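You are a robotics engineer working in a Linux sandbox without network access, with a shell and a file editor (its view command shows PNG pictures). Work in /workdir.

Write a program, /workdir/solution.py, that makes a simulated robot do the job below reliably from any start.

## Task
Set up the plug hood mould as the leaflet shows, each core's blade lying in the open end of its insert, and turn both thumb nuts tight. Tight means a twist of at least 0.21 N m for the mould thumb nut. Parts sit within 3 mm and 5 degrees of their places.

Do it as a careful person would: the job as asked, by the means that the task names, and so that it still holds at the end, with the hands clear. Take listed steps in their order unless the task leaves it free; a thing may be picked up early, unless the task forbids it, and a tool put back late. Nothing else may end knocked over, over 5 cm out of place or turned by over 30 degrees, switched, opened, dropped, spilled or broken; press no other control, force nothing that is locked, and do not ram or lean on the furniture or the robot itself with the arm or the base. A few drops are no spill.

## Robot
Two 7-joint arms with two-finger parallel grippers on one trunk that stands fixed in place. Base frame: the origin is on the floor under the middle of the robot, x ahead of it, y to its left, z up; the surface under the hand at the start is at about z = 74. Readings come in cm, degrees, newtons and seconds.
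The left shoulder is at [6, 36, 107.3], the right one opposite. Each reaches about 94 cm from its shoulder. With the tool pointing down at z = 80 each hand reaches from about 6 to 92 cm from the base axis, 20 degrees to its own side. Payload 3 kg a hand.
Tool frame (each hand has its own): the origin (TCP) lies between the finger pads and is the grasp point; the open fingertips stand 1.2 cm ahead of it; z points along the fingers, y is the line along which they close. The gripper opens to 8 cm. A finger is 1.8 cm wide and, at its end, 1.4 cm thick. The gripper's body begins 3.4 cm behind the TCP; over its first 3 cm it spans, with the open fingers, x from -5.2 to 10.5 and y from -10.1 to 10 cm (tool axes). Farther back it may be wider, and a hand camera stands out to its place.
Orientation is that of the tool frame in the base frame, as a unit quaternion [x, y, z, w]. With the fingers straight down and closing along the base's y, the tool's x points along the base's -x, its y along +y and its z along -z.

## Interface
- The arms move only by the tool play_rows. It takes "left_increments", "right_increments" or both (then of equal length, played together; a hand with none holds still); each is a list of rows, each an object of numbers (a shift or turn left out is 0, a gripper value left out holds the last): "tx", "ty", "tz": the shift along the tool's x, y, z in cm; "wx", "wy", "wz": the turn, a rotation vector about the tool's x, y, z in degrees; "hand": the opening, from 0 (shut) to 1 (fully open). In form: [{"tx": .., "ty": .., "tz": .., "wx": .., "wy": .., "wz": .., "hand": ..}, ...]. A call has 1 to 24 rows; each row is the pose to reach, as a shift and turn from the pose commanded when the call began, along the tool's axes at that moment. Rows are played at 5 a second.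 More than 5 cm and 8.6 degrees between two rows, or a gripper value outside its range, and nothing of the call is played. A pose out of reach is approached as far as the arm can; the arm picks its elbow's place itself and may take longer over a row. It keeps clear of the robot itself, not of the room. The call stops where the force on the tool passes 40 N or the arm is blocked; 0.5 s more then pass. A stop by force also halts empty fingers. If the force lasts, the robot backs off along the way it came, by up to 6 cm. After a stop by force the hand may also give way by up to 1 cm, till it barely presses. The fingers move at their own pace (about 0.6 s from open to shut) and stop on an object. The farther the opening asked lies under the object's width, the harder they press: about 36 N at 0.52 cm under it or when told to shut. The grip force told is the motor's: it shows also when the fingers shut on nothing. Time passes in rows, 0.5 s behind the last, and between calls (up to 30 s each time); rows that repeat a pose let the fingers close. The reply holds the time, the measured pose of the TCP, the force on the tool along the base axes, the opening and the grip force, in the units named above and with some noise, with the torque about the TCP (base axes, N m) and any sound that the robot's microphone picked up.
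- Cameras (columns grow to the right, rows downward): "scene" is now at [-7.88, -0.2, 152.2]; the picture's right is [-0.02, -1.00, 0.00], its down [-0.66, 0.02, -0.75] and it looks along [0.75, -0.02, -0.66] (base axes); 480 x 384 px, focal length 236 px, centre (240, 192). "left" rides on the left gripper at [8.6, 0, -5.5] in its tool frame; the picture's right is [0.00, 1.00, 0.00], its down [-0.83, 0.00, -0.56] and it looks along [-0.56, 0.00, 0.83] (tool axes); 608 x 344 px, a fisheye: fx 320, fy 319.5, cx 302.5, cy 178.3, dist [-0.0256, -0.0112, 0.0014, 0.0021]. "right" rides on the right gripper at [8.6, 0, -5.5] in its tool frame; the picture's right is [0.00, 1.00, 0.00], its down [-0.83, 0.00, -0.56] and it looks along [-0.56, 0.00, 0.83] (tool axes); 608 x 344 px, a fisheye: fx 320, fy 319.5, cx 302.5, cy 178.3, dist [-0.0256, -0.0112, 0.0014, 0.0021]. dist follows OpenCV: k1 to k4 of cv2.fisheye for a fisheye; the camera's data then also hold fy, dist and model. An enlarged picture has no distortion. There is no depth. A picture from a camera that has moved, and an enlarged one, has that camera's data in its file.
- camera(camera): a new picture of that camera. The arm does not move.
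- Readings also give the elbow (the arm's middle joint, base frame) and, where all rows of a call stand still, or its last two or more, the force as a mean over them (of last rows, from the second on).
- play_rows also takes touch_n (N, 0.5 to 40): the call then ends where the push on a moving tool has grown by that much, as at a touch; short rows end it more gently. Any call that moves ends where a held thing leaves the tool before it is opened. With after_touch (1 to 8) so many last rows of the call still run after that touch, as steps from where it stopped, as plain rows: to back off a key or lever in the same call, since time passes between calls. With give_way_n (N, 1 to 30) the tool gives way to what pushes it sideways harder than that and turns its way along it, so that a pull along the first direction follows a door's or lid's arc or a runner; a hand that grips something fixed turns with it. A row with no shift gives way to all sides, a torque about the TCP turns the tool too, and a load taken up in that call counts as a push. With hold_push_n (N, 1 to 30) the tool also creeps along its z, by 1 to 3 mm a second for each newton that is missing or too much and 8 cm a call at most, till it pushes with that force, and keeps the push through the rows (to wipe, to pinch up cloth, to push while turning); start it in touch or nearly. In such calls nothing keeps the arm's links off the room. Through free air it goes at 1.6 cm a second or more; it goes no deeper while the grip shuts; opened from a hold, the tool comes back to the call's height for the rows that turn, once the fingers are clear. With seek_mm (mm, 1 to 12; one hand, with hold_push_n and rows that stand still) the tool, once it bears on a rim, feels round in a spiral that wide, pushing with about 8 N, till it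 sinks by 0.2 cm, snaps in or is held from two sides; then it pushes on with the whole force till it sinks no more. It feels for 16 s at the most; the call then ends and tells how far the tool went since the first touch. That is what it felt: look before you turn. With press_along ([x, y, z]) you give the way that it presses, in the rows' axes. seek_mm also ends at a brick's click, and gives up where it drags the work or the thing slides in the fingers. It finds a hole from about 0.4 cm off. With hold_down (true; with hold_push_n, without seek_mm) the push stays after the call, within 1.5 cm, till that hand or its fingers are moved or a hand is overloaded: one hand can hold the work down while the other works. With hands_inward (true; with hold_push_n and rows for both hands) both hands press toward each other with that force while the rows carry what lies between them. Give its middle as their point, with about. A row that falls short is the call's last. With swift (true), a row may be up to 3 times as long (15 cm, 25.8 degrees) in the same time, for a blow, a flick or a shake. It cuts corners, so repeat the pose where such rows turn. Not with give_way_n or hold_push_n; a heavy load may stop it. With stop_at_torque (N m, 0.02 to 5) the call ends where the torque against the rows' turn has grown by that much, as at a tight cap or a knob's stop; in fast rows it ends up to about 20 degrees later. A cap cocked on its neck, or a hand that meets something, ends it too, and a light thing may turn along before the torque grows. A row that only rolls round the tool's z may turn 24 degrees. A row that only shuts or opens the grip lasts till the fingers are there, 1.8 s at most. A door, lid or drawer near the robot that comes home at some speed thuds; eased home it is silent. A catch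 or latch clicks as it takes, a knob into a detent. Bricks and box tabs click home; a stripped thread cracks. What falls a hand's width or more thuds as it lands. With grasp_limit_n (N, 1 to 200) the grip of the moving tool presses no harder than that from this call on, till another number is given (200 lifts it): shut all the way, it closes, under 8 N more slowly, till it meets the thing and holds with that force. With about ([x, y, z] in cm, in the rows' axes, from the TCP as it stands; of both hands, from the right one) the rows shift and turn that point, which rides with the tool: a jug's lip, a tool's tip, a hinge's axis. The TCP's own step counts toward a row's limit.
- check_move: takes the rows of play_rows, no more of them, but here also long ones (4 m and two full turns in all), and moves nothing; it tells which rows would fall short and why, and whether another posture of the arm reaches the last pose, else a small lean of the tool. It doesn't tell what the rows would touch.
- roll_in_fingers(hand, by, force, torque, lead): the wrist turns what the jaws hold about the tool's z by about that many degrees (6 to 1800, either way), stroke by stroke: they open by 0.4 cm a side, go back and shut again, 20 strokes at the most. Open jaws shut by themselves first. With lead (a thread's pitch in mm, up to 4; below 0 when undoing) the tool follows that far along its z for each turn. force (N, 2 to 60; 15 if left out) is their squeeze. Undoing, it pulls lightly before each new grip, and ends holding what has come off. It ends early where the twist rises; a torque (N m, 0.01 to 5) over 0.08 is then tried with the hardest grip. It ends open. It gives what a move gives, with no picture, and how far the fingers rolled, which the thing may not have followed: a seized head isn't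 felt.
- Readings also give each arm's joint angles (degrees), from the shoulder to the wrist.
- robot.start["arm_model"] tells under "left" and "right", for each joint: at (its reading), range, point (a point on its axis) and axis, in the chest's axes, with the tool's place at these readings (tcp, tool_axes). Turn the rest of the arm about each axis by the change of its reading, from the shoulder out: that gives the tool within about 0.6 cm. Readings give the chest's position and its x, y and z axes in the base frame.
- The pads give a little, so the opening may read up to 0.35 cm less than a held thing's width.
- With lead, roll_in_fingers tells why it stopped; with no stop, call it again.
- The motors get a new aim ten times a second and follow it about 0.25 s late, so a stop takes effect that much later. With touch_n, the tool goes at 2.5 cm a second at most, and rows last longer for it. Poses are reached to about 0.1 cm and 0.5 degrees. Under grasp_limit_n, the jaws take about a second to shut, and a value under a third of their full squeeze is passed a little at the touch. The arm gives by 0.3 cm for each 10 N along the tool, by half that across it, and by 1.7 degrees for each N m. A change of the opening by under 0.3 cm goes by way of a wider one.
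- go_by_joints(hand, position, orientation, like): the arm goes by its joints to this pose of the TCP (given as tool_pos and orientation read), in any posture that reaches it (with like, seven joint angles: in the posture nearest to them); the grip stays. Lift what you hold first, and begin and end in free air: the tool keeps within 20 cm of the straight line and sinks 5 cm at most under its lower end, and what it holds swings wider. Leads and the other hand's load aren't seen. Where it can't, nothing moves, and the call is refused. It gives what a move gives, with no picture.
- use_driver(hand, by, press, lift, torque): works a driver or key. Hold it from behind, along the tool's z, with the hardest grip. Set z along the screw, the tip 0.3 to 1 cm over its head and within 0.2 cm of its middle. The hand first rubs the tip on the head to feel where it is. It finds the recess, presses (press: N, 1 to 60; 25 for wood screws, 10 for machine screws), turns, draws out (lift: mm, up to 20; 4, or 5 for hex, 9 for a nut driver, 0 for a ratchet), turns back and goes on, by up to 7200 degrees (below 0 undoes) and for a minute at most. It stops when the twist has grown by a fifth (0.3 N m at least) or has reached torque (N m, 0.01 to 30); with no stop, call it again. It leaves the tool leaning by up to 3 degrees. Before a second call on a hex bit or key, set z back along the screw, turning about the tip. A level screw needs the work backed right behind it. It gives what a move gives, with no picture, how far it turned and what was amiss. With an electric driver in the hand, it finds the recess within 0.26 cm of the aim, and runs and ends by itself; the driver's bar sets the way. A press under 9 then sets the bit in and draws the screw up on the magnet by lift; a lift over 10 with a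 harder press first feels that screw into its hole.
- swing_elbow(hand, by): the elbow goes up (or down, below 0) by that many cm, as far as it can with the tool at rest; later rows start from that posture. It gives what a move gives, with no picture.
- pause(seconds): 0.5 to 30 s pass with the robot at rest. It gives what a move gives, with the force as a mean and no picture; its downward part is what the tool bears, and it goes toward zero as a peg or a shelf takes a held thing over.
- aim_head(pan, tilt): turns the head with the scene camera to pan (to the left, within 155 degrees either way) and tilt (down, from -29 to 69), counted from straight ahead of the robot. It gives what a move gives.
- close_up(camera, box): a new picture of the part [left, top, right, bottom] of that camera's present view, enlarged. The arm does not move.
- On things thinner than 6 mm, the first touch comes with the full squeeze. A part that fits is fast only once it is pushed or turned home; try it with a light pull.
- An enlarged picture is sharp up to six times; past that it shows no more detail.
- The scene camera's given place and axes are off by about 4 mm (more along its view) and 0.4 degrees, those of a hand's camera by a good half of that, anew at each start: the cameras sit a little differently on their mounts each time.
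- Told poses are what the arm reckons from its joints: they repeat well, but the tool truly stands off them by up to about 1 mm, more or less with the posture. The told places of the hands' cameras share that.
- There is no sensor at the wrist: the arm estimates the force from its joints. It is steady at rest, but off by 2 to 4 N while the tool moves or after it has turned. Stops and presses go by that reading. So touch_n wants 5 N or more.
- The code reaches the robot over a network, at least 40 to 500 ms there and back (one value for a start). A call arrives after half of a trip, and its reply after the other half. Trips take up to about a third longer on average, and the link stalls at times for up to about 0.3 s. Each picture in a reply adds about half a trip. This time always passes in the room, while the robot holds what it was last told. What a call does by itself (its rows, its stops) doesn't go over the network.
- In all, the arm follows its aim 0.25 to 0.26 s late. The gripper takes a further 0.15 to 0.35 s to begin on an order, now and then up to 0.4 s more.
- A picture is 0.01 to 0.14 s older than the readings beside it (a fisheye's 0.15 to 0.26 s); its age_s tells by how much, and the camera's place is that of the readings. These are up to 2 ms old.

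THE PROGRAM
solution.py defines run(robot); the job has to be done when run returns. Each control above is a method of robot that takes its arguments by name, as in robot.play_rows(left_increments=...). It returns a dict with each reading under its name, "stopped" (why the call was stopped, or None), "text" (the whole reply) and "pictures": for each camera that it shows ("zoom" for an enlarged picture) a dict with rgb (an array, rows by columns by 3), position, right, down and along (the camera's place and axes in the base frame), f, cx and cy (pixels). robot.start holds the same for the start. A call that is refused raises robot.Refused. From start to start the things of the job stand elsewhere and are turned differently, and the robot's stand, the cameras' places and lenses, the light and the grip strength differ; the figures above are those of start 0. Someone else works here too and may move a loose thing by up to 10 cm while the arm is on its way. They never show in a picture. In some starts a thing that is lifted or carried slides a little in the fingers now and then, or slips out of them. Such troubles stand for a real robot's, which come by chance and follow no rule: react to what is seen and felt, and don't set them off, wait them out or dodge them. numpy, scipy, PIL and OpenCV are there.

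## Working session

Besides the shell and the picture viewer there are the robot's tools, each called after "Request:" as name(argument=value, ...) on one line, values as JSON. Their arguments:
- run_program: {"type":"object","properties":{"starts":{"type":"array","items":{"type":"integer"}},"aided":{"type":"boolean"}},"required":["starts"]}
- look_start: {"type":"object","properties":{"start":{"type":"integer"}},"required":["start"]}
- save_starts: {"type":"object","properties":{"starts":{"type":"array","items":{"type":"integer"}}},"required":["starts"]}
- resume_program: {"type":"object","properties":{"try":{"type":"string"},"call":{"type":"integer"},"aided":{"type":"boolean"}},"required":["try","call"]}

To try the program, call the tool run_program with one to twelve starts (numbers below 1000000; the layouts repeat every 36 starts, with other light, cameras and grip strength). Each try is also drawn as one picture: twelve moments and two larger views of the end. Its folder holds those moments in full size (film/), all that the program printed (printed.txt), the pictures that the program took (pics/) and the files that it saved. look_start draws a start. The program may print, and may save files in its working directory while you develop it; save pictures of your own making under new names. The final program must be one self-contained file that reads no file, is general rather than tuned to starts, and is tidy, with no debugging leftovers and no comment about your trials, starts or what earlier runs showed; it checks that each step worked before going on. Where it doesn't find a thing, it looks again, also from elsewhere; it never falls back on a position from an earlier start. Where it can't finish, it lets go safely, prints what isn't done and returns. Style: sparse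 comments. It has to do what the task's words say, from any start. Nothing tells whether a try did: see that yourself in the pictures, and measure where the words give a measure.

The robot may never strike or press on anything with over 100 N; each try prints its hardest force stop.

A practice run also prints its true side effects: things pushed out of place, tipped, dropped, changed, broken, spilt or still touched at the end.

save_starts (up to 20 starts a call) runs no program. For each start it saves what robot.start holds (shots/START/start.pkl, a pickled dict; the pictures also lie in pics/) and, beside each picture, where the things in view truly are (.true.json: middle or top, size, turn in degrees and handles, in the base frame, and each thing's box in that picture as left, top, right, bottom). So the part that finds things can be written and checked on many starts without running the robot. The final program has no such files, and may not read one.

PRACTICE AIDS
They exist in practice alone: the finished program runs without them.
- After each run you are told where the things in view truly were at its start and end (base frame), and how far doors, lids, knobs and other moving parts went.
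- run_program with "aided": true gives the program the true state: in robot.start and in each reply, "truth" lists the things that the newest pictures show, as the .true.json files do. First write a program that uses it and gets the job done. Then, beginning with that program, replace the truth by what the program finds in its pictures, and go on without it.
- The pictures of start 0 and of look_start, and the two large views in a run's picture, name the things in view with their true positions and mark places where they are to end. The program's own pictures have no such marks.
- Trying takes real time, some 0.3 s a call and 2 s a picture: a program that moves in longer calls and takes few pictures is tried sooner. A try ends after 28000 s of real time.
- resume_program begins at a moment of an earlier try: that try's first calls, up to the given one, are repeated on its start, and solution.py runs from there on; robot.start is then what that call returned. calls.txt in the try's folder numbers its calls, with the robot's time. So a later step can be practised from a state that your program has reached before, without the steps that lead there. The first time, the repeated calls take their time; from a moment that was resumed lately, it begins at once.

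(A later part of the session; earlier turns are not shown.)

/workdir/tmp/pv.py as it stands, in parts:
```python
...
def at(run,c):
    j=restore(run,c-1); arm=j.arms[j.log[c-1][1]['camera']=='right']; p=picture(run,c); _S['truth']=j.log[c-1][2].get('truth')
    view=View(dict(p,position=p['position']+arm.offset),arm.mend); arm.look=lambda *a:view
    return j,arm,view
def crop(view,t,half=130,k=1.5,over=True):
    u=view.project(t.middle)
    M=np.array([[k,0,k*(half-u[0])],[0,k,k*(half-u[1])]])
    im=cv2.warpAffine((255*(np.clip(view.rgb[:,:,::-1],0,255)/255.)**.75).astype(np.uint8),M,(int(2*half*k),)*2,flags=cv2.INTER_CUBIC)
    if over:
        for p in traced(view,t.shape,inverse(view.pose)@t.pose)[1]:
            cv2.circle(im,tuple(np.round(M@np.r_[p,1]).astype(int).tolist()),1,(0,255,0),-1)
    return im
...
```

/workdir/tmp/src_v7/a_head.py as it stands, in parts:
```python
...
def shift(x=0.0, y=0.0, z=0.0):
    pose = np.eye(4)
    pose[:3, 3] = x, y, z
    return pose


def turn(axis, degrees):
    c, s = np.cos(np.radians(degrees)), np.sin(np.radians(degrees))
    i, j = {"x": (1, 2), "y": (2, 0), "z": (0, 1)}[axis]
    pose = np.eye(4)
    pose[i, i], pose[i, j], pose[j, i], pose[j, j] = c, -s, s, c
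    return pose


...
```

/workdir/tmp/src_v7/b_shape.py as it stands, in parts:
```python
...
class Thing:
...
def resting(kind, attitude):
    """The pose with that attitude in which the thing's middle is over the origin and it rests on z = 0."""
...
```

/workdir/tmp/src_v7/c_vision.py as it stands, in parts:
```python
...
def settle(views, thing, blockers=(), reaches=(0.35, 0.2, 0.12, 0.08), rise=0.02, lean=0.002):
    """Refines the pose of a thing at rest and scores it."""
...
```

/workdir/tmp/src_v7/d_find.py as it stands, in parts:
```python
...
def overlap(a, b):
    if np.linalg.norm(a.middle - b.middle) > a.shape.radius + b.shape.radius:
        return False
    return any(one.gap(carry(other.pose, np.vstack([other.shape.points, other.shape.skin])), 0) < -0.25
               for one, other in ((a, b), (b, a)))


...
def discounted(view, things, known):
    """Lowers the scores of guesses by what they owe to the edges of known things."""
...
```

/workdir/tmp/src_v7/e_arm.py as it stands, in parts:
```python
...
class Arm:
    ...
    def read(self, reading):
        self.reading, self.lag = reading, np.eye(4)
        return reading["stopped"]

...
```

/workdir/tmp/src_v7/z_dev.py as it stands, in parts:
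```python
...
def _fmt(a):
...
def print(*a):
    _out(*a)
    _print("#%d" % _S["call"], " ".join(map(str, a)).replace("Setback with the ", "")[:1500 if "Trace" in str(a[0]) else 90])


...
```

Request:
run_program(starts=[212,213,214,215,216,217,218,219,220,221,222,223], aided=true)

```text
start 212: the program ran to its end; ended at 955 s after 384 calls; force stops 0; side effects: none; picture: runs/026_start212/film.png
truly, at the start (base frame, cm): brass cavity insert middle [58.2, 25.3, 75.0], turned -125.0 degrees; wide core pin middle [59.2, -20.1, 75.6], turned -44.0 degrees; copper cavity insert middle [67.5, 25.5, 75.0], turned -104.0 degrees; slim core pin middle [48.0, -13.3, 75.6], turned 170.0 degrees; copper cavity insert middle [51.7, 5.7, 75.0], turned -118.0 degrees; slim core pin middle [54.3, -13.7, 75.6], turned 60.0 degrees; brass cavity insert middle [67.1, 15.9, 75.0], turned -70.0 degrees; wide core pin middle [43.1, -4.5, 75.6], turned 94.0 degrees; guide pin middle [81.8, 26.3, 76.1], turned -98.0 degrees; guide pin middle [70.1, 8.7, 76.1], turned 67.0 degrees; mould top plate middle [75.0, -1.0, 74.8], turned -90.0 degrees; sprue bush middle [83.5, -5.9, 75.2], turned -85.0 degrees; mould thumb nut middle [81.6, -0.4, 74.8], turned -104.0 degrees; mould thumb nut middle [53.9, -4.3, 74.8], turned -116.0 degrees; guide rod middle [72.5, -33.9, 84.2], turned -90.0 degrees; nylon spacer middle [60.0, -33.9, 78.3], turned -90.0 degrees
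truly, at the end (base frame, cm): brass cavity insert middle [64.2, -6.4, 76.4], turned -90.0 degrees; wide core pin middle [62.1, -6.4, 77.0], turned -90.0 degrees; copper cavity insert middle [64.3, -2.8, 76.4], turned -90.0 degrees; slim core pin middle [62.1, 0.8, 77.0], turned -90.0 degrees; copper cavity insert middle [64.3, 0.8, 76.4], turned -90.0 degrees; slim core pin middle [62.1, -2.8, 77.0], turned -90.0 degrees; brass cavity insert middle [64.3, 4.4, 76.4], turned -91.0 degrees; wide core pin middle [62.1, 4.4, 77.0], turned -90.0 degrees; guide pin middle [64.2, 7.2, 77.5], turned -128.0 degrees; guide pin middle [64.2, -9.2, 77.5], turned -24.0 degrees; mould top plate middle [64.2, -1.0, 78.2], turned -91.0 degrees; sprue bush middle [64.2, -1.1, 79.2], turned -86.0 degrees; mould thumb nut middle [64.3, 9.8, 79.8], turned -112.0 degrees; mould thumb nut middle [64.2, -11.8, 79.8], turned -115.0 degrees; nylon spacer middle [60.0, -39.5, 78.3], turned -90.0 degrees; nylon spacer middle [60.0, -33.9, 78.3], turned -90.0 degrees
#31 brass insert: the brass insert is not where it was seen
#149 slim core: stopped in row 15 (left hand): the held thing left the tool; the commanded pose
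#384 The mould is set up and both thumb nuts are tight.
#384 END calls 384 cpu 93 real 1317

start 213: the program ran to its end; ended at 824 s after 363 calls; force stops 1, the hardest at 40 N; side effects: none; picture: runs/026_start213/film.png
truly, at the start (base frame, cm): brass cavity insert middle [53.0, 14.3, 75.0], turned -124.0 degrees; wide core pin middle [57.6, 5.0, 75.6], turned 128.0 degrees; copper cavity insert middle [69.6, 18.5, 75.0], turned -66.0 degrees; slim core pin middle [59.3, -43.1, 75.6], turned 176.0 degrees; copper cavity insert middle [51.1, 1.0, 75.0], turned 155.0 degrees; slim core pin middle [47.2, -8.0, 75.6], turned 20.0 degrees; brass cavity insert middle [67.3, 11.6, 75.0], turned -52.0 degrees; wide core pin middle [64.3, -32.8, 75.6], turned -101.0 degrees; guide pin middle [88.2, 21.6, 76.1], turned 56.0 degrees; guide pin middle [88.3, -9.4, 76.1], turned 149.0 degrees; mould top plate middle [58.1, -16.8, 74.8], turned 90.0 degrees; sprue bush middle [80.8, -15.0, 75.2], turned -114.0 degrees; mould thumb nut middle [77.0, 0.4, 74.8], turned 117.0 degrees; mould thumb nut middle [65.4, -25.0, 74.8], turned -57.0 degrees; nylon spacer middle [65.0, -38.9, 78.3], turned -90.0 degrees; guide rod middle [77.5, -38.9, 84.2], turned -90.0 degrees
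truly, at the end (base frame, cm): brass cavity insert middle [69.3, -11.4, 76.4], turned -90.0 degrees; wide core pin middle [67.2, -11.4, 77.0], turned -90.0 degrees; copper cavity insert middle [69.3, -7.8, 76.4], turned -90.0 degrees; slim core pin middle [67.2, -4.2, 77.0], turned -90.0 degrees; copper cavity insert middle [69.2, -4.2, 76.4], turned -90.0 degrees; slim core pin middle [67.2, -7.8, 77.0], turned -91.0 degrees; brass cavity insert middle [69.3, -0.6, 76.4], turned -90.0 degrees; wide core pin middle [67.2, -0.6, 77.0], turned -90.0 degrees; guide pin middle [69.3, -14.2, 77.5], turned -19.0 degrees; guide pin middle [69.3, 2.2, 77.5], turned -137.0 degrees; mould top plate middle [69.3, -6.0, 78.2], turned 90.0 degrees; sprue bush middle [69.3, -6.0, 79.2], turned -114.0 degrees; mould thumb nut middle [69.3, 4.8, 79.8], turned 94.0 degrees; mould thumb nut middle [69.3, -16.8, 79.8], turned -82.0 degrees; nylon spacer middle [65.0, -44.5, 78.3], turned -90.0 degrees; nylon spacer middle [65.0, -38.9, 78.3], turned -90.0 degrees
#93 copper insert: the copper insert is not in the fingers
#363 The mould is set up and both thumb nuts are tight.
#363 END calls 363 cpu 62 real 1117

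start 214: the program ran to its end; ended at 863 s after 347 calls; force stops 0; side effects: none; picture: runs/026_start214/film.png
truly, at the start (base frame, cm): brass cavity insert middle [44.2, 8.5, 75.0], turned 71.0 degrees; wide core pin middle [45.6, -39.9, 75.6], turned 150.0 degrees; copper cavity insert middle [67.1, 19.6, 75.0], turned -90.0 degrees; slim core pin middle [62.3, -24.0, 75.6], turned 26.0 degrees; copper cavity insert middle [54.1, 8.9, 75.0], turned -91.0 degrees; slim core pin middle [52.9, -4.9, 75.6], turned -23.0 degrees; brass cavity insert middle [66.1, 12.5, 75.0], turned -121.0 degrees; wide core pin middle [38.4, -24.2, 75.6], turned 61.0 degrees; guide pin middle [55.0, -13.3, 76.1], turned -112.0 degrees; guide pin middle [78.0, 1.2, 76.1], turned -133.0 degrees; mould top plate middle [72.1, -6.6, 74.8], turned -87.0 degrees; sprue bush middle [82.1, -11.7, 75.2], turned 126.0 degrees; mould thumb nut middle [83.2, 5.2, 74.8], turned -175.0 degrees; mould thumb nut middle [69.6, -27.7, 74.8], turned 15.0 degrees; guide rod middle [72.5, -38.9, 84.2], turned -90.0 degrees; press iron middle [80.0, -41.7, 87.8], turned -90.0 degrees
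truly, at the end (base frame, cm): brass cavity insert middle [64.3, -0.6, 76.4], turned -90.0 degrees; wide core pin middle [62.2, -0.5, 77.0], turned -90.0 degrees; copper cavity insert middle [64.3, -7.7, 76.4], turned -90.0 degrees; slim core pin middle [62.2, -7.8, 77.0], turned -90.0 degrees; copper cavity insert middle [64.3, -4.1, 76.4], turned -90.0 degrees; slim core pin middle [62.2, -4.2, 77.0], turned -90.0 degrees; brass cavity insert middle [64.3, -11.3, 76.4], turned -90.0 degrees; wide core pin middle [62.2, -11.4, 77.0], turned -90.0 degrees; guide pin middle [64.3, -14.1, 77.5], turned 173.0 degrees; guide pin middle [64.3, 2.2, 77.5], turned -58.0 degrees; mould top plate middle [64.2, -6.0, 78.2], turned -90.0 degrees; sprue bush middle [64.2, -6.0, 79.2], turned 125.0 degrees; mould thumb nut middle [64.3, 4.8, 79.8], turned 126.0 degrees; mould thumb nut middle [64.3, -16.8, 79.8], turned -15.0 degrees; nylon spacer middle [60.0, -44.5, 78.3], turned -90.0 degrees; nylon spacer middle [60.0, -38.9, 78.3], turned -90.0 degrees
#347 The mould is set up and both thumb nuts are tight.
#347 END calls 347 cpu 48 real 1077

start 215: the program ran to its end; ended at 967 s after 382 calls; force stops 0; side effects: none; picture: runs/026_start215/film.png
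truly, at the start (base frame, cm): brass cavity insert middle [49.7, 4.7, 75.0], turned -80.0 degrees; wide core pin middle [59.9, -8.6, 75.6], turned 29.0 degrees; copper cavity insert middle [69.9, 15.9, 75.0], turned -117.0 degrees; slim core pin middle [59.8, -26.5, 75.6], turned 102.0 degrees; copper cavity insert middle [51.9, -2.6, 75.0], turned -79.0 degrees; slim core pin middle [69.8, -23.1, 75.6], turned 70.0 degrees; brass cavity insert middle [72.5, 10.2, 75.0], turned -94.0 degrees; wide core pin middle [93.5, -33.5, 75.6], turned 95.0 degrees; guide pin middle [54.4, -10.3, 76.1], turned 180.0 degrees; guide pin middle [60.0, 17.4, 76.1], turned -102.0 degrees; mould top plate middle [83.2, -4.5, 74.8], turned 95.0 degrees; sprue bush middle [84.0, -33.4, 75.2], turned -4.0 degrees; mould thumb nut middle [80.4, 25.6, 74.8], turned -77.0 degrees; mould thumb nut middle [58.7, 4.4, 74.8], turned -96.0 degrees; mould bolster middle [68.0, -6.0, 77.6], turned -90.0 degrees; nylon spacer middle [65.0, -38.9, 78.3], turned -90.0 degrees
truly, at the end (base frame, cm): brass cavity insert middle [69.3, -11.4, 76.4], turned -90.0 degrees; wide core pin middle [67.2, -11.4, 77.0], turned -90.0 degrees; copper cavity insert middle [69.3, -4.2, 76.4], turned -89.0 degrees; slim core pin middle [67.2, -4.2, 77.0], turned -90.0 degrees; copper cavity insert middle [69.3, -7.8, 76.4], turned -90.0 degrees; slim core pin middle [67.1, -7.8, 77.0], turned -90.0 degrees; brass cavity insert middle [69.3, -0.6, 76.4], turned -90.0 degrees; wide core pin middle [67.1, -0.6, 77.0], turned -90.0 degrees; guide pin middle [69.3, 2.2, 77.5], turned -90.0 degrees; guide pin middle [69.3, -14.2, 77.5], turned 2.0 degrees; mould top plate middle [69.2, -6.0, 78.2], turned 90.0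 degrees; sprue bush middle [69.2, -6.0, 79.2], turned 41.0 degrees; mould thumb nut middle [69.2, 4.8, 79.8], turned -57.0 degrees; mould thumb nut middle [69.3, -16.8, 79.8], turned -122.0 degrees; nylon spacer middle [65.0, -44.5, 78.3], turned -90.0 degrees; nylon spacer middle [65.0, -38.9, 78.3], turned -90.0 degrees
#382 The mould is set up and both thumb nuts are tight.
#382 END calls 382 cpu 201 real 1406

start 216: the program ran to its end; ended at 1157 s after 453 calls; force stops 1, the hardest at 40 N; side effects: none; picture: runs/026_start216/film.png
truly, at the start (base frame, cm): brass cavity insert middle [52.1, 13.1, 75.0], turned 157.0 degrees; wide core pin middle [58.8, -2.1, 75.6], turned 3.0 degrees; copper cavity insert middle [57.6, 7.9, 75.0], turned -95.0 degrees; slim core pin middle [54.9, -3.2, 75.6], turned 177.0 degrees; copper cavity insert middle [50.4, 5.0, 75.0], turned -80.0 degrees; slim core pin middle [55.3, -19.5, 75.6], turned -109.0 degrees; brass cavity insert middle [68.3, 19.3, 75.0], turned -88.0 degrees; wide core pin middle [86.9, -12.5, 75.6], turned -19.0 degrees; guide pin middle [87.6, 8.6, 76.1], turned -31.0 degrees; guide pin middle [93.6, 23.4, 76.1], turned -84.0 degrees; mould top plate middle [77.5, -3.6, 74.8], turned -88.0 degrees; sprue bush middle [54.7, -9.5, 75.2], turned -174.0 degrees; mould thumb nut middle [85.0, 31.2, 74.8], turned -171.0 degrees; mould thumb nut middle [62.3, -20.6, 74.8], turned -65.0 degrees; nylon spacer middle [65.0, -33.9, 78.3], turned -90.0 degrees; return spring middle [71.0, -33.9, 79.0], turned -90.0 degrees
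truly, at the end (base frame, cm): brass cavity insert middle [69.3, -6.4, 76.4], turned -90.0 degrees; wide core pin middle [67.2, -6.4, 77.0], turned -90.0 degrees; copper cavity insert middle [69.3, 0.9, 76.4], turned -90.0 degrees; slim core pin middle [67.2, -2.8, 77.0], turned -90.0 degrees; copper cavity insert middle [69.3, -2.7, 76.4], turned -90.0 degrees; slim core pin middle [67.2, 0.8, 77.0], turned -90.0 degrees; brass cavity insert middle [69.3, 4.5, 76.4], turned -90.0 degrees; wide core pin middle [67.2, 4.5, 77.0], turned -90.0 degrees; guide pin middle [69.3, -9.1, 77.5], turned -105.0 degrees; guide pin middle [69.3, 7.2, 77.5], turned 12.0 degrees; mould top plate middle [69.3, -1.0, 78.2], turned -90.0 degrees; sprue bush middle [69.3, -1.0, 79.2], turned -175.0 degrees; mould thumb nut middle [69.2, 9.8, 79.8], turned 118.0 degrees; mould thumb nut middle [69.3, -11.8, 79.8], turned -92.0 degrees; nylon spacer middle [65.0, -39.5, 78.3], turned -90.0 degrees; nylon spacer middle [65.0, -33.9, 78.3], turned -90.0 degrees
#92 copper insert: stopped in row 7 (left hand): the held thing left the tool; the commanded p
#142 wide core: the wide core is not where it was seen
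#177 wide core: the wide core is not where it was seen
#187 wide core: no wide core is within reach
#453 The mould is set up and both thumb nuts are tight.
#453 END calls 453 cpu 211 real 1571

start 217: the program ran to its end; ended at 926 s after 392 calls; force stops 0; side effects: none; picture: runs/026_start217/film.png
truly, at the start (base frame, cm): brass cavity insert middle [58.0, 25.6, 75.0], turned -99.0 degrees; wide core pin middle [83.2, -26.6, 75.6], turned 70.0 degrees; copper cavity insert middle [65.5, 21.9, 75.0], turned -88.0 degrees; slim core pin middle [47.0, -14.9, 75.6], turned 169.0 degrees; copper cavity insert middle [54.7, 14.6, 75.0], turned -94.0 degrees; slim core pin middle [49.9, 3.4, 75.6], turned 19.0 degrees; brass cavity insert middle [67.1, 16.8, 75.0], turned -72.0 degrees; wide core pin middle [83.4, -14.0, 75.6], turned 25.0 degrees; guide pin middle [50.3, -2.5, 76.1], turned 77.0 degrees; guide pin middle [70.6, 3.0, 76.1], turned -107.0 degrees; mould top plate middle [76.3, -1.4, 74.8], turned -91.0 degrees; sprue bush middle [66.3, -18.8, 75.2], turned 164.0 degrees; mould thumb nut middle [84.2, 9.5, 74.8], turned -110.0 degrees; mould thumb nut middle [84.2, -0.2, 74.8], turned -165.0 degrees; mould bolster middle [63.0, -1.0, 77.6], turned -90.0 degrees; nylon spacer middle [60.0, -33.9, 78.3], turned -90.0 degrees
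truly, at the end (base frame, cm): brass cavity insert middle [64.3, -6.3, 76.4], turned -90.0 degrees; wide core pin middle [62.1, 4.4, 77.0], turned -90.0 degrees; copper cavity insert middle [64.2, -2.8, 76.4], turned -90.0 degrees; slim core pin middle [62.1, 0.9, 77.0], turned -90.0 degrees; copper cavity insert middle [64.3, 0.8, 76.4], turned -90.0 degrees; slim core pin middle [62.1, -2.7, 77.0], turned -90.0 degrees; brass cavity insert middle [64.3, 4.4, 76.4], turned -90.0 degrees; wide core pin middle [62.2, -6.4, 77.0], turned -90.0 degrees; guide pin middle [64.3, 7.2, 77.5], turned 106.0 degrees; guide pin middle [64.3, -9.2, 77.5], turned 164.0 degrees; mould top plate middle [64.2, -1.1, 78.2], turned -90.0 degrees; sprue bush middle [64.2, -1.1, 79.2], turned 164.0 degrees; mould thumb nut middle [64.2, -11.8, 79.8], turned -156.0 degrees; mould thumb nut middle [64.3, 9.8, 79.8], turned -90.0 degrees; nylon spacer middle [60.0, -39.5, 78.3], turned -90.0 degrees; nylon spacer middle [60.0, -33.9, 78.3], turned -90.0 degrees
#392 The mould is set up and both thumb nuts are tight.
#392 END calls 392 cpu 71 real 1210

start 218: the program ran to its end; ended at 741 s after 358 calls; force stops 0; side effects: none; picture: runs/026_start218/film.png
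truly, at the start (base frame, cm): brass cavity insert middle [69.2, 14.6, 75.0], turned -75.0 degrees; wide core pin middle [49.3, 2.6, 75.6], turned 159.0 degrees; copper cavity insert middle [62.0, 16.7, 75.0], turned -85.0 degrees; slim core pin middle [83.1, -22.7, 75.6], turned -35.0 degrees; copper cavity insert middle [55.5, 5.2, 75.0], turned -88.0 degrees; slim core pin middle [46.6, -13.5, 75.6], turned -127.0 degrees; brass cavity insert middle [68.5, 6.9, 75.0], turned -72.0 degrees; wide core pin middle [47.2, -24.1, 75.6], turned -169.0 degrees; guide pin middle [79.3, 15.4, 76.1], turned 105.0 degrees; guide pin middle [81.8, -7.7, 76.1], turned 152.0 degrees; mould top plate middle [74.3, -10.5, 74.8], turned -99.0 degrees; sprue bush middle [67.8, -27.7, 75.2], turned 67.0 degrees; mould thumb nut middle [84.0, -2.1, 74.8], turned 73.0 degrees; mould thumb nut middle [51.5, -31.7, 74.8], turned 149.0 degrees; mould bolster middle [63.0, -11.0, 77.6], turned -90.0 degrees; nylon spacer middle [60.0, -43.9, 78.3], turned -90.0 degrees
truly, at the end (base frame, cm): brass cavity insert middle [64.3, -16.3, 76.4], turned -90.0 degrees; wide core pin middle [62.2, -5.5, 77.0], turned -89.0 degrees; copper cavity insert middle [64.2, -12.8, 76.4], turned -89.0 degrees; slim core pin middle [62.1, -9.2, 77.0], turned -90.0 degrees; copper cavity insert middle [64.3, -9.1, 76.4], turned -90.0 degrees; slim core pin middle [62.1, -12.8, 77.0], turned -90.0 degrees; brass cavity insert middle [64.3, -5.5, 76.4], turned -90.0 degrees; wide core pin middle [62.1, -16.4, 77.0], turned -90.0 degrees; guide pin middle [64.3, -19.2, 77.5], turned 45.0 degrees; guide pin middle [64.3, -2.8, 77.5], turned -132.0 degrees; mould top plate middle [64.3, -11.0, 78.2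], turned -90.0 degrees; sprue bush middle [64.3, -11.0, 79.2], turned 66.0 degrees; mould thumb nut middle [64.3, -0.2, 79.8], turned 53.0 degrees; mould thumb nut middle [64.3, -21.8, 79.8], turned 117.0 degrees; nylon spacer middle [60.0, -49.5, 78.3], turned -90.0 degrees; nylon spacer middle [60.0, -43.9, 78.3], turned -90.0 degrees
#294 thumb nut: the thumb nut is not where it was seen
#358 The mould is set up and both thumb nuts are tight.
#358 END calls 358 cpu 48 real 960

start 219: the program ran to its end; ended at 972 s after 377 calls; force stops 1, the hardest at 40 N; side effects: none; picture: runs/026_start219/film.png
truly, at the start (base frame, cm): brass cavity insert middle [61.2, 22.0, 75.0], turned -53.0 degrees; wide core pin middle [55.6, 7.2, 75.6], turned -129.0 degrees; copper cavity insert middle [74.9, 26.0, 75.0], turned -94.0 degrees; slim core pin middle [52.4, -0.9, 75.6], turned -12.0 degrees; copper cavity insert middle [57.8, 16.5, 75.0], turned -80.0 degrees; slim core pin middle [57.8, -10.9, 75.6], turned -42.0 degrees; brass cavity insert middle [71.0, 19.1, 75.0], turned 83.0 degrees; wide core pin middle [47.4, -8.1, 75.6], turned 108.0 degrees; guide pin middle [75.2, 14.7, 76.1], turned -51.0 degrees; guide pin middle [75.4, 5.5, 76.1], turned -9.0 degrees; mould top plate middle [81.1, 0.3, 74.8], turned -94.0 degrees; sprue bush middle [70.4, -21.9, 75.2], turned -101.0 degrees; mould thumb nut middle [88.9, 11.1, 74.8], turned -106.0 degrees; mould thumb nut middle [76.3, -23.3, 74.8], turned -134.0 degrees; press iron middle [85.0, -36.7, 87.8], turned -90.0 degrees; guide rod middle [77.5, -33.9, 84.2], turned -90.0 degrees
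truly, at the end (base frame, cm): brass cavity insert middle [69.3, -6.3, 76.4], turned -89.0 degrees; wide core pin middle [67.2, -6.4, 77.0], turned -90.0 degrees; copper cavity insert middle [69.3, -2.7, 76.4], turned -90.0 degrees; slim core pin middle [67.1, 0.9, 77.0], turned -89.0 degrees; copper cavity insert middle [69.2, 0.8, 76.4], turned -90.0 degrees; slim core pin middle [67.1, -2.8, 77.0], turned -90.0 degrees; brass cavity insert middle [69.2, 4.5, 76.4], turned -90.0 degrees; wide core pin middle [67.1, 4.5, 77.0], turned -90.0 degrees; guide pin middle [69.2, -9.1, 77.5], turned -142.0 degrees; guide pin middle [69.2, 7.3, 77.5], turned 66.0 degrees; mould top plate middle [69.2, -0.9, 78.2], turned -90.0 degrees; sprue bush middle [69.1, -1.0, 79.2], turned -102.0 degrees; mould thumb nut middle [69.2, 9.8, 79.8], turned -53.0 degrees; mould thumb nut middle [69.3, -11.8, 79.8], turned -157.0 degrees; nylon spacer middle [65.0, -39.5, 78.3], turned -90.0 degrees; nylon spacer middle [65.0, -33.9, 78.3], turned -90.0 degrees
#80 copper insert: the copper insert is not where it was seen
#377 The mould is set up and both thumb nuts are tight.
#377 END calls 377 cpu 113 real 1337

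start 220: the program ran to its end; ended at 738 s after 345 calls; force stops 0; side effects: none; picture: runs/026_start220/film.png
truly, at the start (base frame, cm): brass cavity insert middle [47.8, 22.3, 75.0], turned -98.0 degrees; wide core pin middle [47.7, -6.2, 75.6], turned -83.0 degrees; copper cavity insert middle [61.4, 26.4, 75.0], turned -97.0 degrees; slim core pin middle [60.7, -18.1, 75.6], turned 93.0 degrees; copper cavity insert middle [47.4, 9.6, 75.0], turned -60.0 degrees; slim core pin middle [72.1, -17.1, 75.6], turned -179.0 degrees; brass cavity insert middle [63.8, 19.9, 75.0], turned -66.0 degrees; wide core pin middle [52.5, -13.4, 75.6], turned 105.0 degrees; guide pin middle [74.2, 31.0, 76.1], turned 103.0 degrees; guide pin middle [55.1, 15.7, 76.1], turned 27.0 degrees; mould top plate middle [72.8, 1.4, 74.8], turned -86.0 degrees; sprue bush middle [42.9, -12.0, 75.2], turned -156.0 degrees; mould thumb nut middle [78.9, 7.5, 74.8], turned -3.0 degrees; mould thumb nut middle [81.5, 2.1, 74.8], turned 111.0 degrees; guide rod middle [72.5, -33.9, 84.2], turned -90.0 degrees; press iron middle [80.0, -36.7, 87.8], turned -90.0 degrees
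truly, at the end (base frame, cm): brass cavity insert middle [64.3, -6.4, 76.4], turned -90.0 degrees; wide core pin middle [62.1, -6.4, 77.0], turned -90.0 degrees; copper cavity insert middle [64.3, -2.8, 76.4], turned -90.0 degrees; slim core pin middle [62.2, 0.8, 77.0], turned -90.0 degrees; copper cavity insert middle [64.3, 0.8, 76.4], turned -90.0 degrees; slim core pin middle [62.2, -2.8, 77.0], turned -90.0 degrees; brass cavity insert middle [64.2, 4.4, 76.4], turned -90.0 degrees; wide core pin middle [62.2, 4.4, 77.0], turned -90.0 degrees; guide pin middle [64.3, 7.2, 77.5], turned 74.0 degrees; guide pin middle [64.3, -9.2, 77.5], turned -63.0 degrees; mould top plate middle [64.3, -0.9, 78.2], turned -90.0 degrees; sprue bush middle [64.3, -0.9, 79.2], turned -156.0 degrees; mould thumb nut middle [64.3, -11.8, 79.8], turned -35.0 degrees; mould thumb nut middle [64.3, 9.8, 79.8], turned 80.0 degrees; nylon spacer middle [60.0, -39.5, 78.3], turned -90.0 degrees; nylon spacer middle [60.0, -33.9, 78.3], turned -90.0 degrees
#345 The mould is set up and both thumb nuts are tight.
#345 END calls 345 cpu 50 real 973

start 221: the program ran to its end; ended at 822 s after 355 calls; force stops 0; side effects: none; picture: runs/026_start221/film.png
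truly, at the start (base frame, cm): brass cavity insert middle [49.8, 7.5, 75.0], turned -110.0 degrees; wide core pin middle [51.5, -20.9, 75.6], turned -8.0 degrees; copper cavity insert middle [64.5, 15.3, 75.0], turned -67.0 degrees; slim core pin middle [45.2, -9.4, 75.6], turned 159.0 degrees; copper cavity insert middle [49.7, -1.2, 75.0], turned -88.0 degrees; slim core pin middle [55.5, -28.7, 75.6], turned -161.0 degrees; brass cavity insert middle [60.8, 7.0, 75.0], turned -85.0 degrees; wide core pin middle [35.0, -21.0, 75.6], turned 123.0 degrees; guide pin middle [50.2, 3.1, 76.1], turned -41.0 degrees; guide pin middle [65.4, 6.2, 76.1], turned -47.0 degrees; mould top plate middle [76.2, -10.7, 74.8], turned -94.0 degrees; sprue bush middle [47.5, -28.1, 75.2], turned -124.0 degrees; mould thumb nut middle [84.3, -3.5, 74.8], turned -1.0 degrees; mould thumb nut middle [52.4, -10.7, 74.8], turned -165.0 degrees; guide rod middle [72.5, -43.9, 84.2], turned -90.0 degrees; nylon spacer middle [60.0, -43.9, 78.3], turned -90.0 degrees
truly, at the end (base frame, cm): brass cavity insert middle [64.3, -16.4, 76.4], turned -90.0 degrees; wide core pin middle [62.2, -16.4, 77.0], turned -90.0 degrees; copper cavity insert middle [64.3, -9.2, 76.4], turned -90.0 degrees; slim core pin middle [62.1, -12.8, 77.0], turned -90.0 degrees; copper cavity insert middle [64.3, -12.8, 76.4], turned -90.0 degrees; slim core pin middle [62.1, -9.2, 77.0], turned -90.0 degrees; brass cavity insert middle [64.3, -5.6, 76.4], turned -90.0 degrees; wide core pin middle [62.2, -5.6, 77.0], turned -90.0 degrees; guide pin middle [64.3, -19.2, 77.5], turned 154.0 degrees; guide pin middle [64.3, -2.8, 77.5], turned -1.0 degrees; mould top plate middle [64.3, -11.0, 78.2], turned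 -90.0 degrees; sprue bush middle [64.3, -11.1, 79.2], turned -123.0 degrees; mould thumb nut middle [64.3, -0.2, 79.8], turned -105.0 degrees; mould thumb nut middle [64.3, -21.8, 79.8], turned -166.0 degrees; nylon spacer middle [60.0, -49.5, 78.3], turned -90.0 degrees; nylon spacer middle [60.0, -43.9, 78.3], turned -90.0 degrees
#355 The mould is set up and both thumb nuts are tight.
#355 END calls 355 cpu 51 real 1084

start 222: the program ran to its end; ended at 1260 s after 590 calls; force stops 1, the hardest at 40 N; side effects: none; picture: runs/026_start222/film.png
truly, at the start (base frame, cm): brass cavity insert middle [58.0, 21.3, 75.0], turned -147.0 degrees; wide core pin middle [52.5, -30.9, 75.6], turned -75.0 degrees; copper cavity insert middle [67.1, 17.8, 75.0], turned 23.0 degrees; slim core pin middle [53.4, -25.8, 75.6], turned -80.0 degrees; copper cavity insert middle [47.7, -0.4, 75.0], turned -156.0 degrees; slim core pin middle [39.0, -30.9, 75.6], turned 161.0 degrees; brass cavity insert middle [66.6, 10.8, 75.0], turned 176.0 degrees; wide core pin middle [62.8, -30.2, 75.6], turned 29.0 degrees; guide pin middle [68.7, 5.4, 76.1], turned 8.0 degrees; guide pin middle [61.7, 4.7, 76.1], turned 160.0 degrees; mould top plate middle [73.5, -13.2, 74.8], turned -88.0 degrees; sprue bush middle [74.1, -37.9, 75.4], turned 179.0 degrees; mould thumb nut middle [82.1, -11.4, 74.8], turned 174.0 degrees; mould thumb nut middle [81.4, -0.5, 74.8], turned 127.0 degrees; guide rod middle [72.5, -43.9, 84.2], turned -90.0 degrees; press iron middle [80.0, -46.7, 87.8], turned -90.0 degrees
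truly, at the end (base frame, cm): brass cavity insert middle [64.3, -16.4, 76.4], turned -90.0 degrees; wide core pin middle [62.2, -16.4, 77.0], turned -90.0 degrees; copper cavity insert middle [64.3, -9.2, 76.4], turned -90.0 degrees; slim core pin middle [62.2, -12.8, 77.0], turned -90.0 degrees; copper cavity insert middle [64.3, -12.8, 76.4], turned -90.0 degrees; slim core pin middle [62.2, -9.2, 77.0], turned -90.0 degrees; brass cavity insert middle [64.3, -5.6, 76.4], turned -90.0 degrees; wide core pin middle [62.2, -5.5, 77.0], turned -90.0 degrees; guide pin middle [64.3, -19.2, 77.5], turned -67.0 degrees; guide pin middle [64.3, -2.8, 77.5], turned 139.0 degrees; mould top plate middle [64.3, -11.0, 78.2], turned -90.0 degrees; sprue bush middle [64.3, -11.0, 79.2], turned -180.0 degrees; mould thumb nut middle [64.3, -21.8, 79.8], turned 168.0 degrees; mould thumb nut middle [64.3, -0.2, 79.8], turned 36.0 degrees; nylon spacer middle [60.0, -49.5, 78.3], turned -90.0 degrees; nylon spacer middle [60.0, -43.9, 78.3], turned -90.0 degrees
#36 brass insert: the brass insert is not where it was seen
#247 guide pin: the guide pin is not in the fingers
#463 thumb nut: stopped in row 10 (right hand): the held thing left the tool; the commanded pos
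#590 The mould is set up and both thumb nuts are tight.
#590 END calls 590 cpu 98 real 1699

start 223: the program ran to its end; ended at 6121 s after 1166 calls; force stops 0; side effects: none; picture: runs/026_start223/film.png
truly, at the start (base frame, cm): brass cavity insert middle [56.9, 19.6, 75.0], turned -114.0 degrees; wide core pin middle [54.7, -29.8, 75.6], turned -115.0 degrees; copper cavity insert middle [64.6, 15.3, 75.0], turned -109.0 degrees; slim core pin middle [86.6, -31.2, 75.6], turned 65.0 degrees; copper cavity insert middle [50.4, 6.6, 75.0], turned -86.0 degrees; slim core pin middle [67.9, -32.0, 75.6], turned 40.0 degrees; brass cavity insert middle [53.9, 11.5, 75.0], turned -86.0 degrees; wide core pin middle [48.7, -14.0, 75.6], turned -43.0 degrees; guide pin middle [79.8, -18.9, 76.1], turned -39.0 degrees; guide pin middle [80.6, -12.2, 76.1], turned -20.0 degrees; mould top plate middle [72.7, -7.7, 74.8], turned -93.0 degrees; sprue bush middle [83.3, -25.5, 75.2], turned -122.0 degrees; mould thumb nut middle [80.8, -3.5, 74.8], turned 176.0 degrees; mould thumb nut middle [63.8, -24.1, 74.8], turned -175.0 degrees; guide rod middle [72.5, -38.9, 84.2], turned -90.0 degrees; nylon spacer middle [60.0, -38.9, 78.3], turned -90.0 degrees
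truly, at the end (base frame, cm): brass cavity insert middle [64.2, -11.4, 76.4], turned -90.0 degrees; wide core pin middle [62.2, -0.6, 77.0], turned -90.0 degrees; copper cavity insert middle [64.3, -4.2, 76.4], turned -90.0 degrees; slim core pin middle [62.1, -4.2, 77.0], turned -90.0 degrees; copper cavity insert middle [64.3, -7.8, 76.4], turned -90.0 degrees; slim core pin middle [62.2, -7.8, 77.0], turned -90.0 degrees; brass cavity insert middle [64.3, -0.6, 76.4], turned -90.0 degrees; wide core pin middle [62.2, -11.4, 77.0], turned -90.0 degrees; guide pin middle [64.2, -14.2, 77.5], turned -111.0 degrees; guide pin middle [64.3, 2.2, 77.5], turned 70.0 degrees; mould top plate middle [64.2, -6.0, 78.2], turned -90.0 degrees; sprue bush middle [64.2, -6.0, 79.2], turned -122.0 degrees; mould thumb nut middle [64.3, 4.8, 79.8], turned -44.0 degrees; mould thumb nut middle [64.3, -16.8, 79.8], turned 161.0 degrees; nylon spacer middle [60.0, -44.5, 78.3], turned -90.0 degrees; nylon spacer middle [60.0, -38.9, 78.3], turned -90.0 degrees
#147 slim core: the slim core is not in the fingers
#342 thumb nut: stopped in row 14 (right hand): the held thing left the tool; the commanded pos
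#412 thumb nut: the thumb nut does not get tight
#446 thumb nut: the thumb nut does not get tight
#481 thumb nut: the thumb nut does not get tight
#515 thumb nut: the thumb nut does not get tight
#549 thumb nut: the thumb nut does not get tight
#583 thumb nut: the thumb nut does not get tight
#617 thumb nut: the thumb nut does not get tight
#651 thumb nut: the thumb nut does not get tight
#685 thumb nut: the thumb nut does not get tight
#719 thumb nut: the thumb nut does not get tight
#753 thumb nut: the thumb nut does not get tight
#787 thumb nut: the thumb nut does not get tight
#821 thumb nut: the thumb nut does not get tight
#855 thumb nut: the thumb nut does not get tight
#889 thumb nut: the thumb nut does not get tight
#924 thumb nut: the thumb nut does not get tight
#958 thumb nut: the thumb nut does not get tight
#992 thumb nut: the thumb nut does not get tight
#1026 thumb nut: the thumb nut does not get tight
#1060 thumb nut: the thumb nut does not get tight
#1094 thumb nut: the thumb nut does not get tight
#1128 thumb nut: the thumb nut does not get tight
#1162 thumb nut: the thumb nut does not get tight
#1166 Not done: thumb nut
#1166 END calls 1166 cpu 159 real 9381
```

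```bash
cd /workdir; awk '/^#342 /,/^#413 /' runs/026_start223/trace.txt | sed -E 's/ q \[[^]]*\]//; s/\{.touch_n.: 8\}//' | grep -v -E "survey|found|look|close_up" | cut -c1-190 | awk 'NR<=24 || NR>=42' | head -52
```

```text
#342 !! set_down right [45.03 -6.1  73.96  0.    0.   30.  ] 4.200 SETBACK: stopped in row 14 (right hand): the held thing left the tool; the commanded pose is now the measured one 
Setback with the thumb nut: stopped in row 14 (right hand): the held thing left the tool; the commanded pose is now the measured one
   .343 play r n3  t882 [53.81, -5.5, 81.39] F [-0.1, 0.9, -1.2] w 0.0 22.9 
   .344 play r n7 {'touch_n': 20} t885 [53.84, -5.48, 84.87] F [1.7, 0.5, 0.4] w 0.0 23.1 
   .345 play r n20  t890 [37.57, -43.96, 104.04] F [0.1, -0.8, 0.3] w 0.0 23.4 
   .346 play r n5  t892 [35.97, -47.97, 106.02] F [0.3, 1.3, 0.1] w 0.0 23.1 
#352 recover thumb nut@10.8 -> None (3.3s) 
#352 ===== thumb nut@10.8 
#352 plan thumb nut[62.36 -1.01 79.75] h0 t0 s0.68 e7.6 {WRONG -0.44 -0.01 -0.05 h0 T180} thumb nut@10.8 -> Move(right c0.49 w3.0 hc0.0 open5.2/4.2 pick y60 l0 end y60 l0 SEAT sl0 at[0.  0. 
   .353 play r n20  t904 [57.8, -9.1, 90.09] F [1.2, -0.4, -0.3] w 5.23 0.1 
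   .354 play r n7  t907 [62.42, -1.04, 86.8] F [0.9, -1.6, -0.3] w 5.23 0.1 
#355 inspect right thumb nut[62.36 -1.01 79.75] h0 t0 s0.68 e7.6 {WRONG -0.44 -0.01 -0.05 h0 T180} -> thumb nut[62.79 -1.18 79.48] h0 t2 s0.52 e5.1 {WRONG -0.01 -0.18 -0.32 h0 T180} (0.9s) 
#355 plan thumb nut[62.79 -1.18 79.48] h0 t2 s0.52 e5.1 {WRONG -0.01 -0.18 -0.32 h0 T180} thumb nut@10.8 -> Move(right c0.27 w3.0 hc0.2 open5.2/4.2 pick y60 l2 end y60 l0 SEAT sl0 at[0.  0. 
   .356 play r n4  t910 [62.85, -1.2, 86.73] F [2.0, -2.3, -0.7] w 5.23 0.1 
   .357 play r n7  t912 [62.84, -1.12, 83.74] F [0.7, 0.5, -0.5] w 5.23 0.0 
   .358 play r n7  t915 [62.83, -1.14, 80.78] F [-1.1, 2.6, 0.0] w 5.23 0.0 
   .359 play r n2  t916 [62.83, -1.15, 80.78] F [-1.0, 2.6, 0.0] w 5.23 0.0 
   .360 play r n1  t918 [62.83, -1.15, 80.77] F [-0.9, 2.4, 0.3] w 2.87 33.5 
   .361 play r n5  t920 [62.83, -1.12, 83.72] F [-1.4, 0.7, -0.3] w 2.87 33.5 
   .362 play r n7  t923 [64.26, 4.79, 84.35] F [-0.4, -0.1, 0.0] w 2.87 34.0 
#363 load [ 0.03 -0.05  0.04  0.03  0.   -0.  ] 0.532 slid [-0.2  -0.03  0.25  0.08  0.59  0.02] 0.563 thumb nut[64.26  4.73 83.02] h60 t0 s0.53 e0.0 {WRONG -0.04 -0.17 -0.38 h0 T178} v363_0
#363 aim [0.08 0.02 0.01 0.01 0.01 0.05] [0.73 1.  ] v363_079_aim.jpg
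   .364 play r n3  t925 [64.36, 4.88, 83.64] F [-1.4, -0.3, 1.1] w 2.87 33.9 
   .365 play r n20 {'touch_n': 7} t928 [64.37, 4.87, 82.92] F [1.0, 0.6, 1.1] w 2.87 33.0 stopped in row 11 (right hand): the force on the tool changed by as much as was asked; the commanded
#378 short [-0.   -0.04  1.73] [0. 0.] 
   .379 play r n4  t953 [64.34, 4.8, 83.73] F [0.2, 0.3, -0.8] w 2.85 33.3 
   .380 play r n2  t955 [64.41, 4.8, 83.56] F [0.0, 0.5, -0.4] w 2.85 33.5 
   .381 play r n20 {'touch_n': 7} t958 [64.47, 4.8, 82.91] F [-0.4, -0.2, -0.4] w 2.85 33.3 stopped in row 11 (right hand): the force on the tool changed by as much as was asked; the command
   .382 play r n18 {'touch_n': 7} t960 [64.48, 4.81, 82.91] F [0.3, 0.0, 0.0] w 2.85 33.9 stopped in row 6 (right hand): the force on the tool changed by as much as was asked; the commanded 
#382 short [ 0.15 -0.01  1.83] [0.13 0.  ] 
   .383 play r n3  t962 [64.5, 4.85, 83.66] F [0.4, -0.5, -1.0] w 2.85 33.9 
   .384 play r n2  t963 [64.41, 4.95, 83.6] F [0.4, -1.4, 0.0] w 2.85 33.4 
   .385 play r n20 {'touch_n': 7} t966 [64.4, 4.93, 82.9] F [0.7, 0.7, 0.6] w 2.85 33.6 stopped in row 11 (right hand): the force on the tool changed by as much as was asked; the commanded p
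   .386 play r n18 {'touch_n': 7} t968 [64.42, 4.95, 82.9] F [-0.1, -0.8, 0.0] w 2.85 32.8 stopped in row 6 (right hand): the force on the tool changed by as much as was asked; the commanded
#386 short [0.09 0.13 1.82] [0.07 0.11] 
   .387 play r n3  t970 [64.41, 4.97, 83.68] F [-0.7, -0.1, -2.5] w 2.85 33.7 
   .388 play r n2  t971 [64.23, 4.96, 83.54] F [-0.8, -0.7, -2.5] w 2.85 33.7 
   .389 play r n20 {'touch_n': 7} t974 [64.24, 4.97, 82.91] F [-0.1, 0.4, 1.4] w 2.85 32.9 stopped in row 10 (right hand): the force on the tool changed by as much as was asked; the commande
   .390 play r n18 {'touch_n': 7} t976 [64.27, 4.92, 82.9] F [0.2, 0.0, -0.8] w 2.85 33.0 stopped in row 6 (right hand): the force on the tool changed by as much as was asked; the commanded 
#390 short [-0.06  0.1   1.82] [-0.06  0.11] 
   .391 play r n3  t978 [64.28, 4.92, 83.67] F [-0.3, -0.1, -1.7] w 2.85 33.0 
   .392 play r n2  t979 [64.2, 4.82, 83.56] F [-0.1, -1.0, -2.0] w 2.85 32.9 
   .393 play r n20 {'touch_n': 7} t984 [64.22, 4.76, 81.29] F [2.6, -1.9, 0.7] w 2.86 33.9 
   .394 play r n3 {'touch_n': 7} t986 [64.19, 4.74, 80.89] F [1.8, -2.1, 0.7] w 2.86 33.8 
#394 short [-0.14 -0.08 -0.19] [-0.13  0.  ] 
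   .395 play r n2  t987 [64.17, 4.78, 80.85] F [1.2, -0.3, 1.4] w 3.96 0.1 
   .396 play r n2  t989 [64.2, 4.8, 81.08] F [1.0, -1.0, 0.1] w 3.96 0.0 
   .397 roll r n1 {'by': 360, 'force': 60, 'torque': 0.3, 'lead': 1.25} t1019 [64.27, 4.79, 81.13] F [0.3, 1.4, 0.7] w 4.42 0.1 
   .398 play r n2  t1021 [64.27, 4.79, 81.15] F [0.6, 1.6, 0.6] w 4.02 0.0 
   .399 play r n2  t1022 [64.29, 4.76, 81.15] F [1.0, 0.8, 1.4] w 4.02 0.0 
   .400 roll r n1 {'by': 360, 'force': 60, 'torque': 0.3, 'lead': 1.25} t1053 [64.35, 4.76, 81.14] F [0.7, -0.4, 1.1] w 4.42 0.1 
   .401 play r n2  t1055 [64.36, 4.76, 81.16] F [0.1, 0.5, 1.4] w 4.02 0.0 
```

```bash
cd /workdir && grep -E "^#355 look" runs/026_start223/trace.txt | sed 's/thumb nut//g' | cut -c1-700; cat > tmp/t1.py <<'E'
__name__='x'
exec(open('tmp/pv.py').read())
ims=[]
j,arm,view=at('026_start223',355); known=j.standing+arm.jaws
a=settle([view],Thing('thumb nut',shift(62.8,-1.05,79)@resting('thumb nut',turn('y',180))),known,rise=.05)
b=settle([view],Thing('thumb nut',shift(62.8,-1.18,78.7)@resting('thumb nut',turn('y',0))),known,rise=.05)
print(_fmt([a,b])); print(_fmt(discounted(view,[a,b],known)), [o.kind for o in known if overlap(a,o)],[o.kind for o in known if overlap(b,o)])
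ims+=[crop(view,a,over=False),crop(view,a),crop(view,b)]
j,arm,view=at('026_start223',363); ims.append(crop(view,Thing('thumb nut',shift(64.3,4.8,82)),over=False))
cv2.imwrite('tmp/m.png',np.hstack(ims))
E
OMP_NUM_THREADS=1 python3 tmp/t1.py
```

```text
#355 look [[62.87 -1.06 79.8 ] h180 t179 s0.53 e6.4 {0.07 -0.06 0.00 h0 T180}; [62.87 -1.09 79.83] h105 t178 s0.52 e6.1 {0.07 -0.09 0.03 h0 T180}; [62.89 -1.04 79.76] h180 t180 s0.52 e5.9 {0.09 -0.04 -0.04 h0 T180}] v355_077_look.jpg
[thumb nut[62.87 -1.05 79.79] h180 t180 s0.60 e7.5 {0.07 -0.05 -0.01 h0 T180}; thumb nut[62.81 -1.16 79.46] h0 t0 s0.59 e6.3 {WRONG 0.01 -0.16 -0.34 h0 T180}]
[thumb nut[62.87 -1.05 79.79] h180 t180 s0.52 e6.0 {0.07 -0.05 -0.01 h0 T180}; thumb nut[62.81 -1.16 79.46] h0 t0 s0.50 e4.8 {WRONG 0.01 -0.16 -0.34 h0 T180}] [] ['top plate']
```

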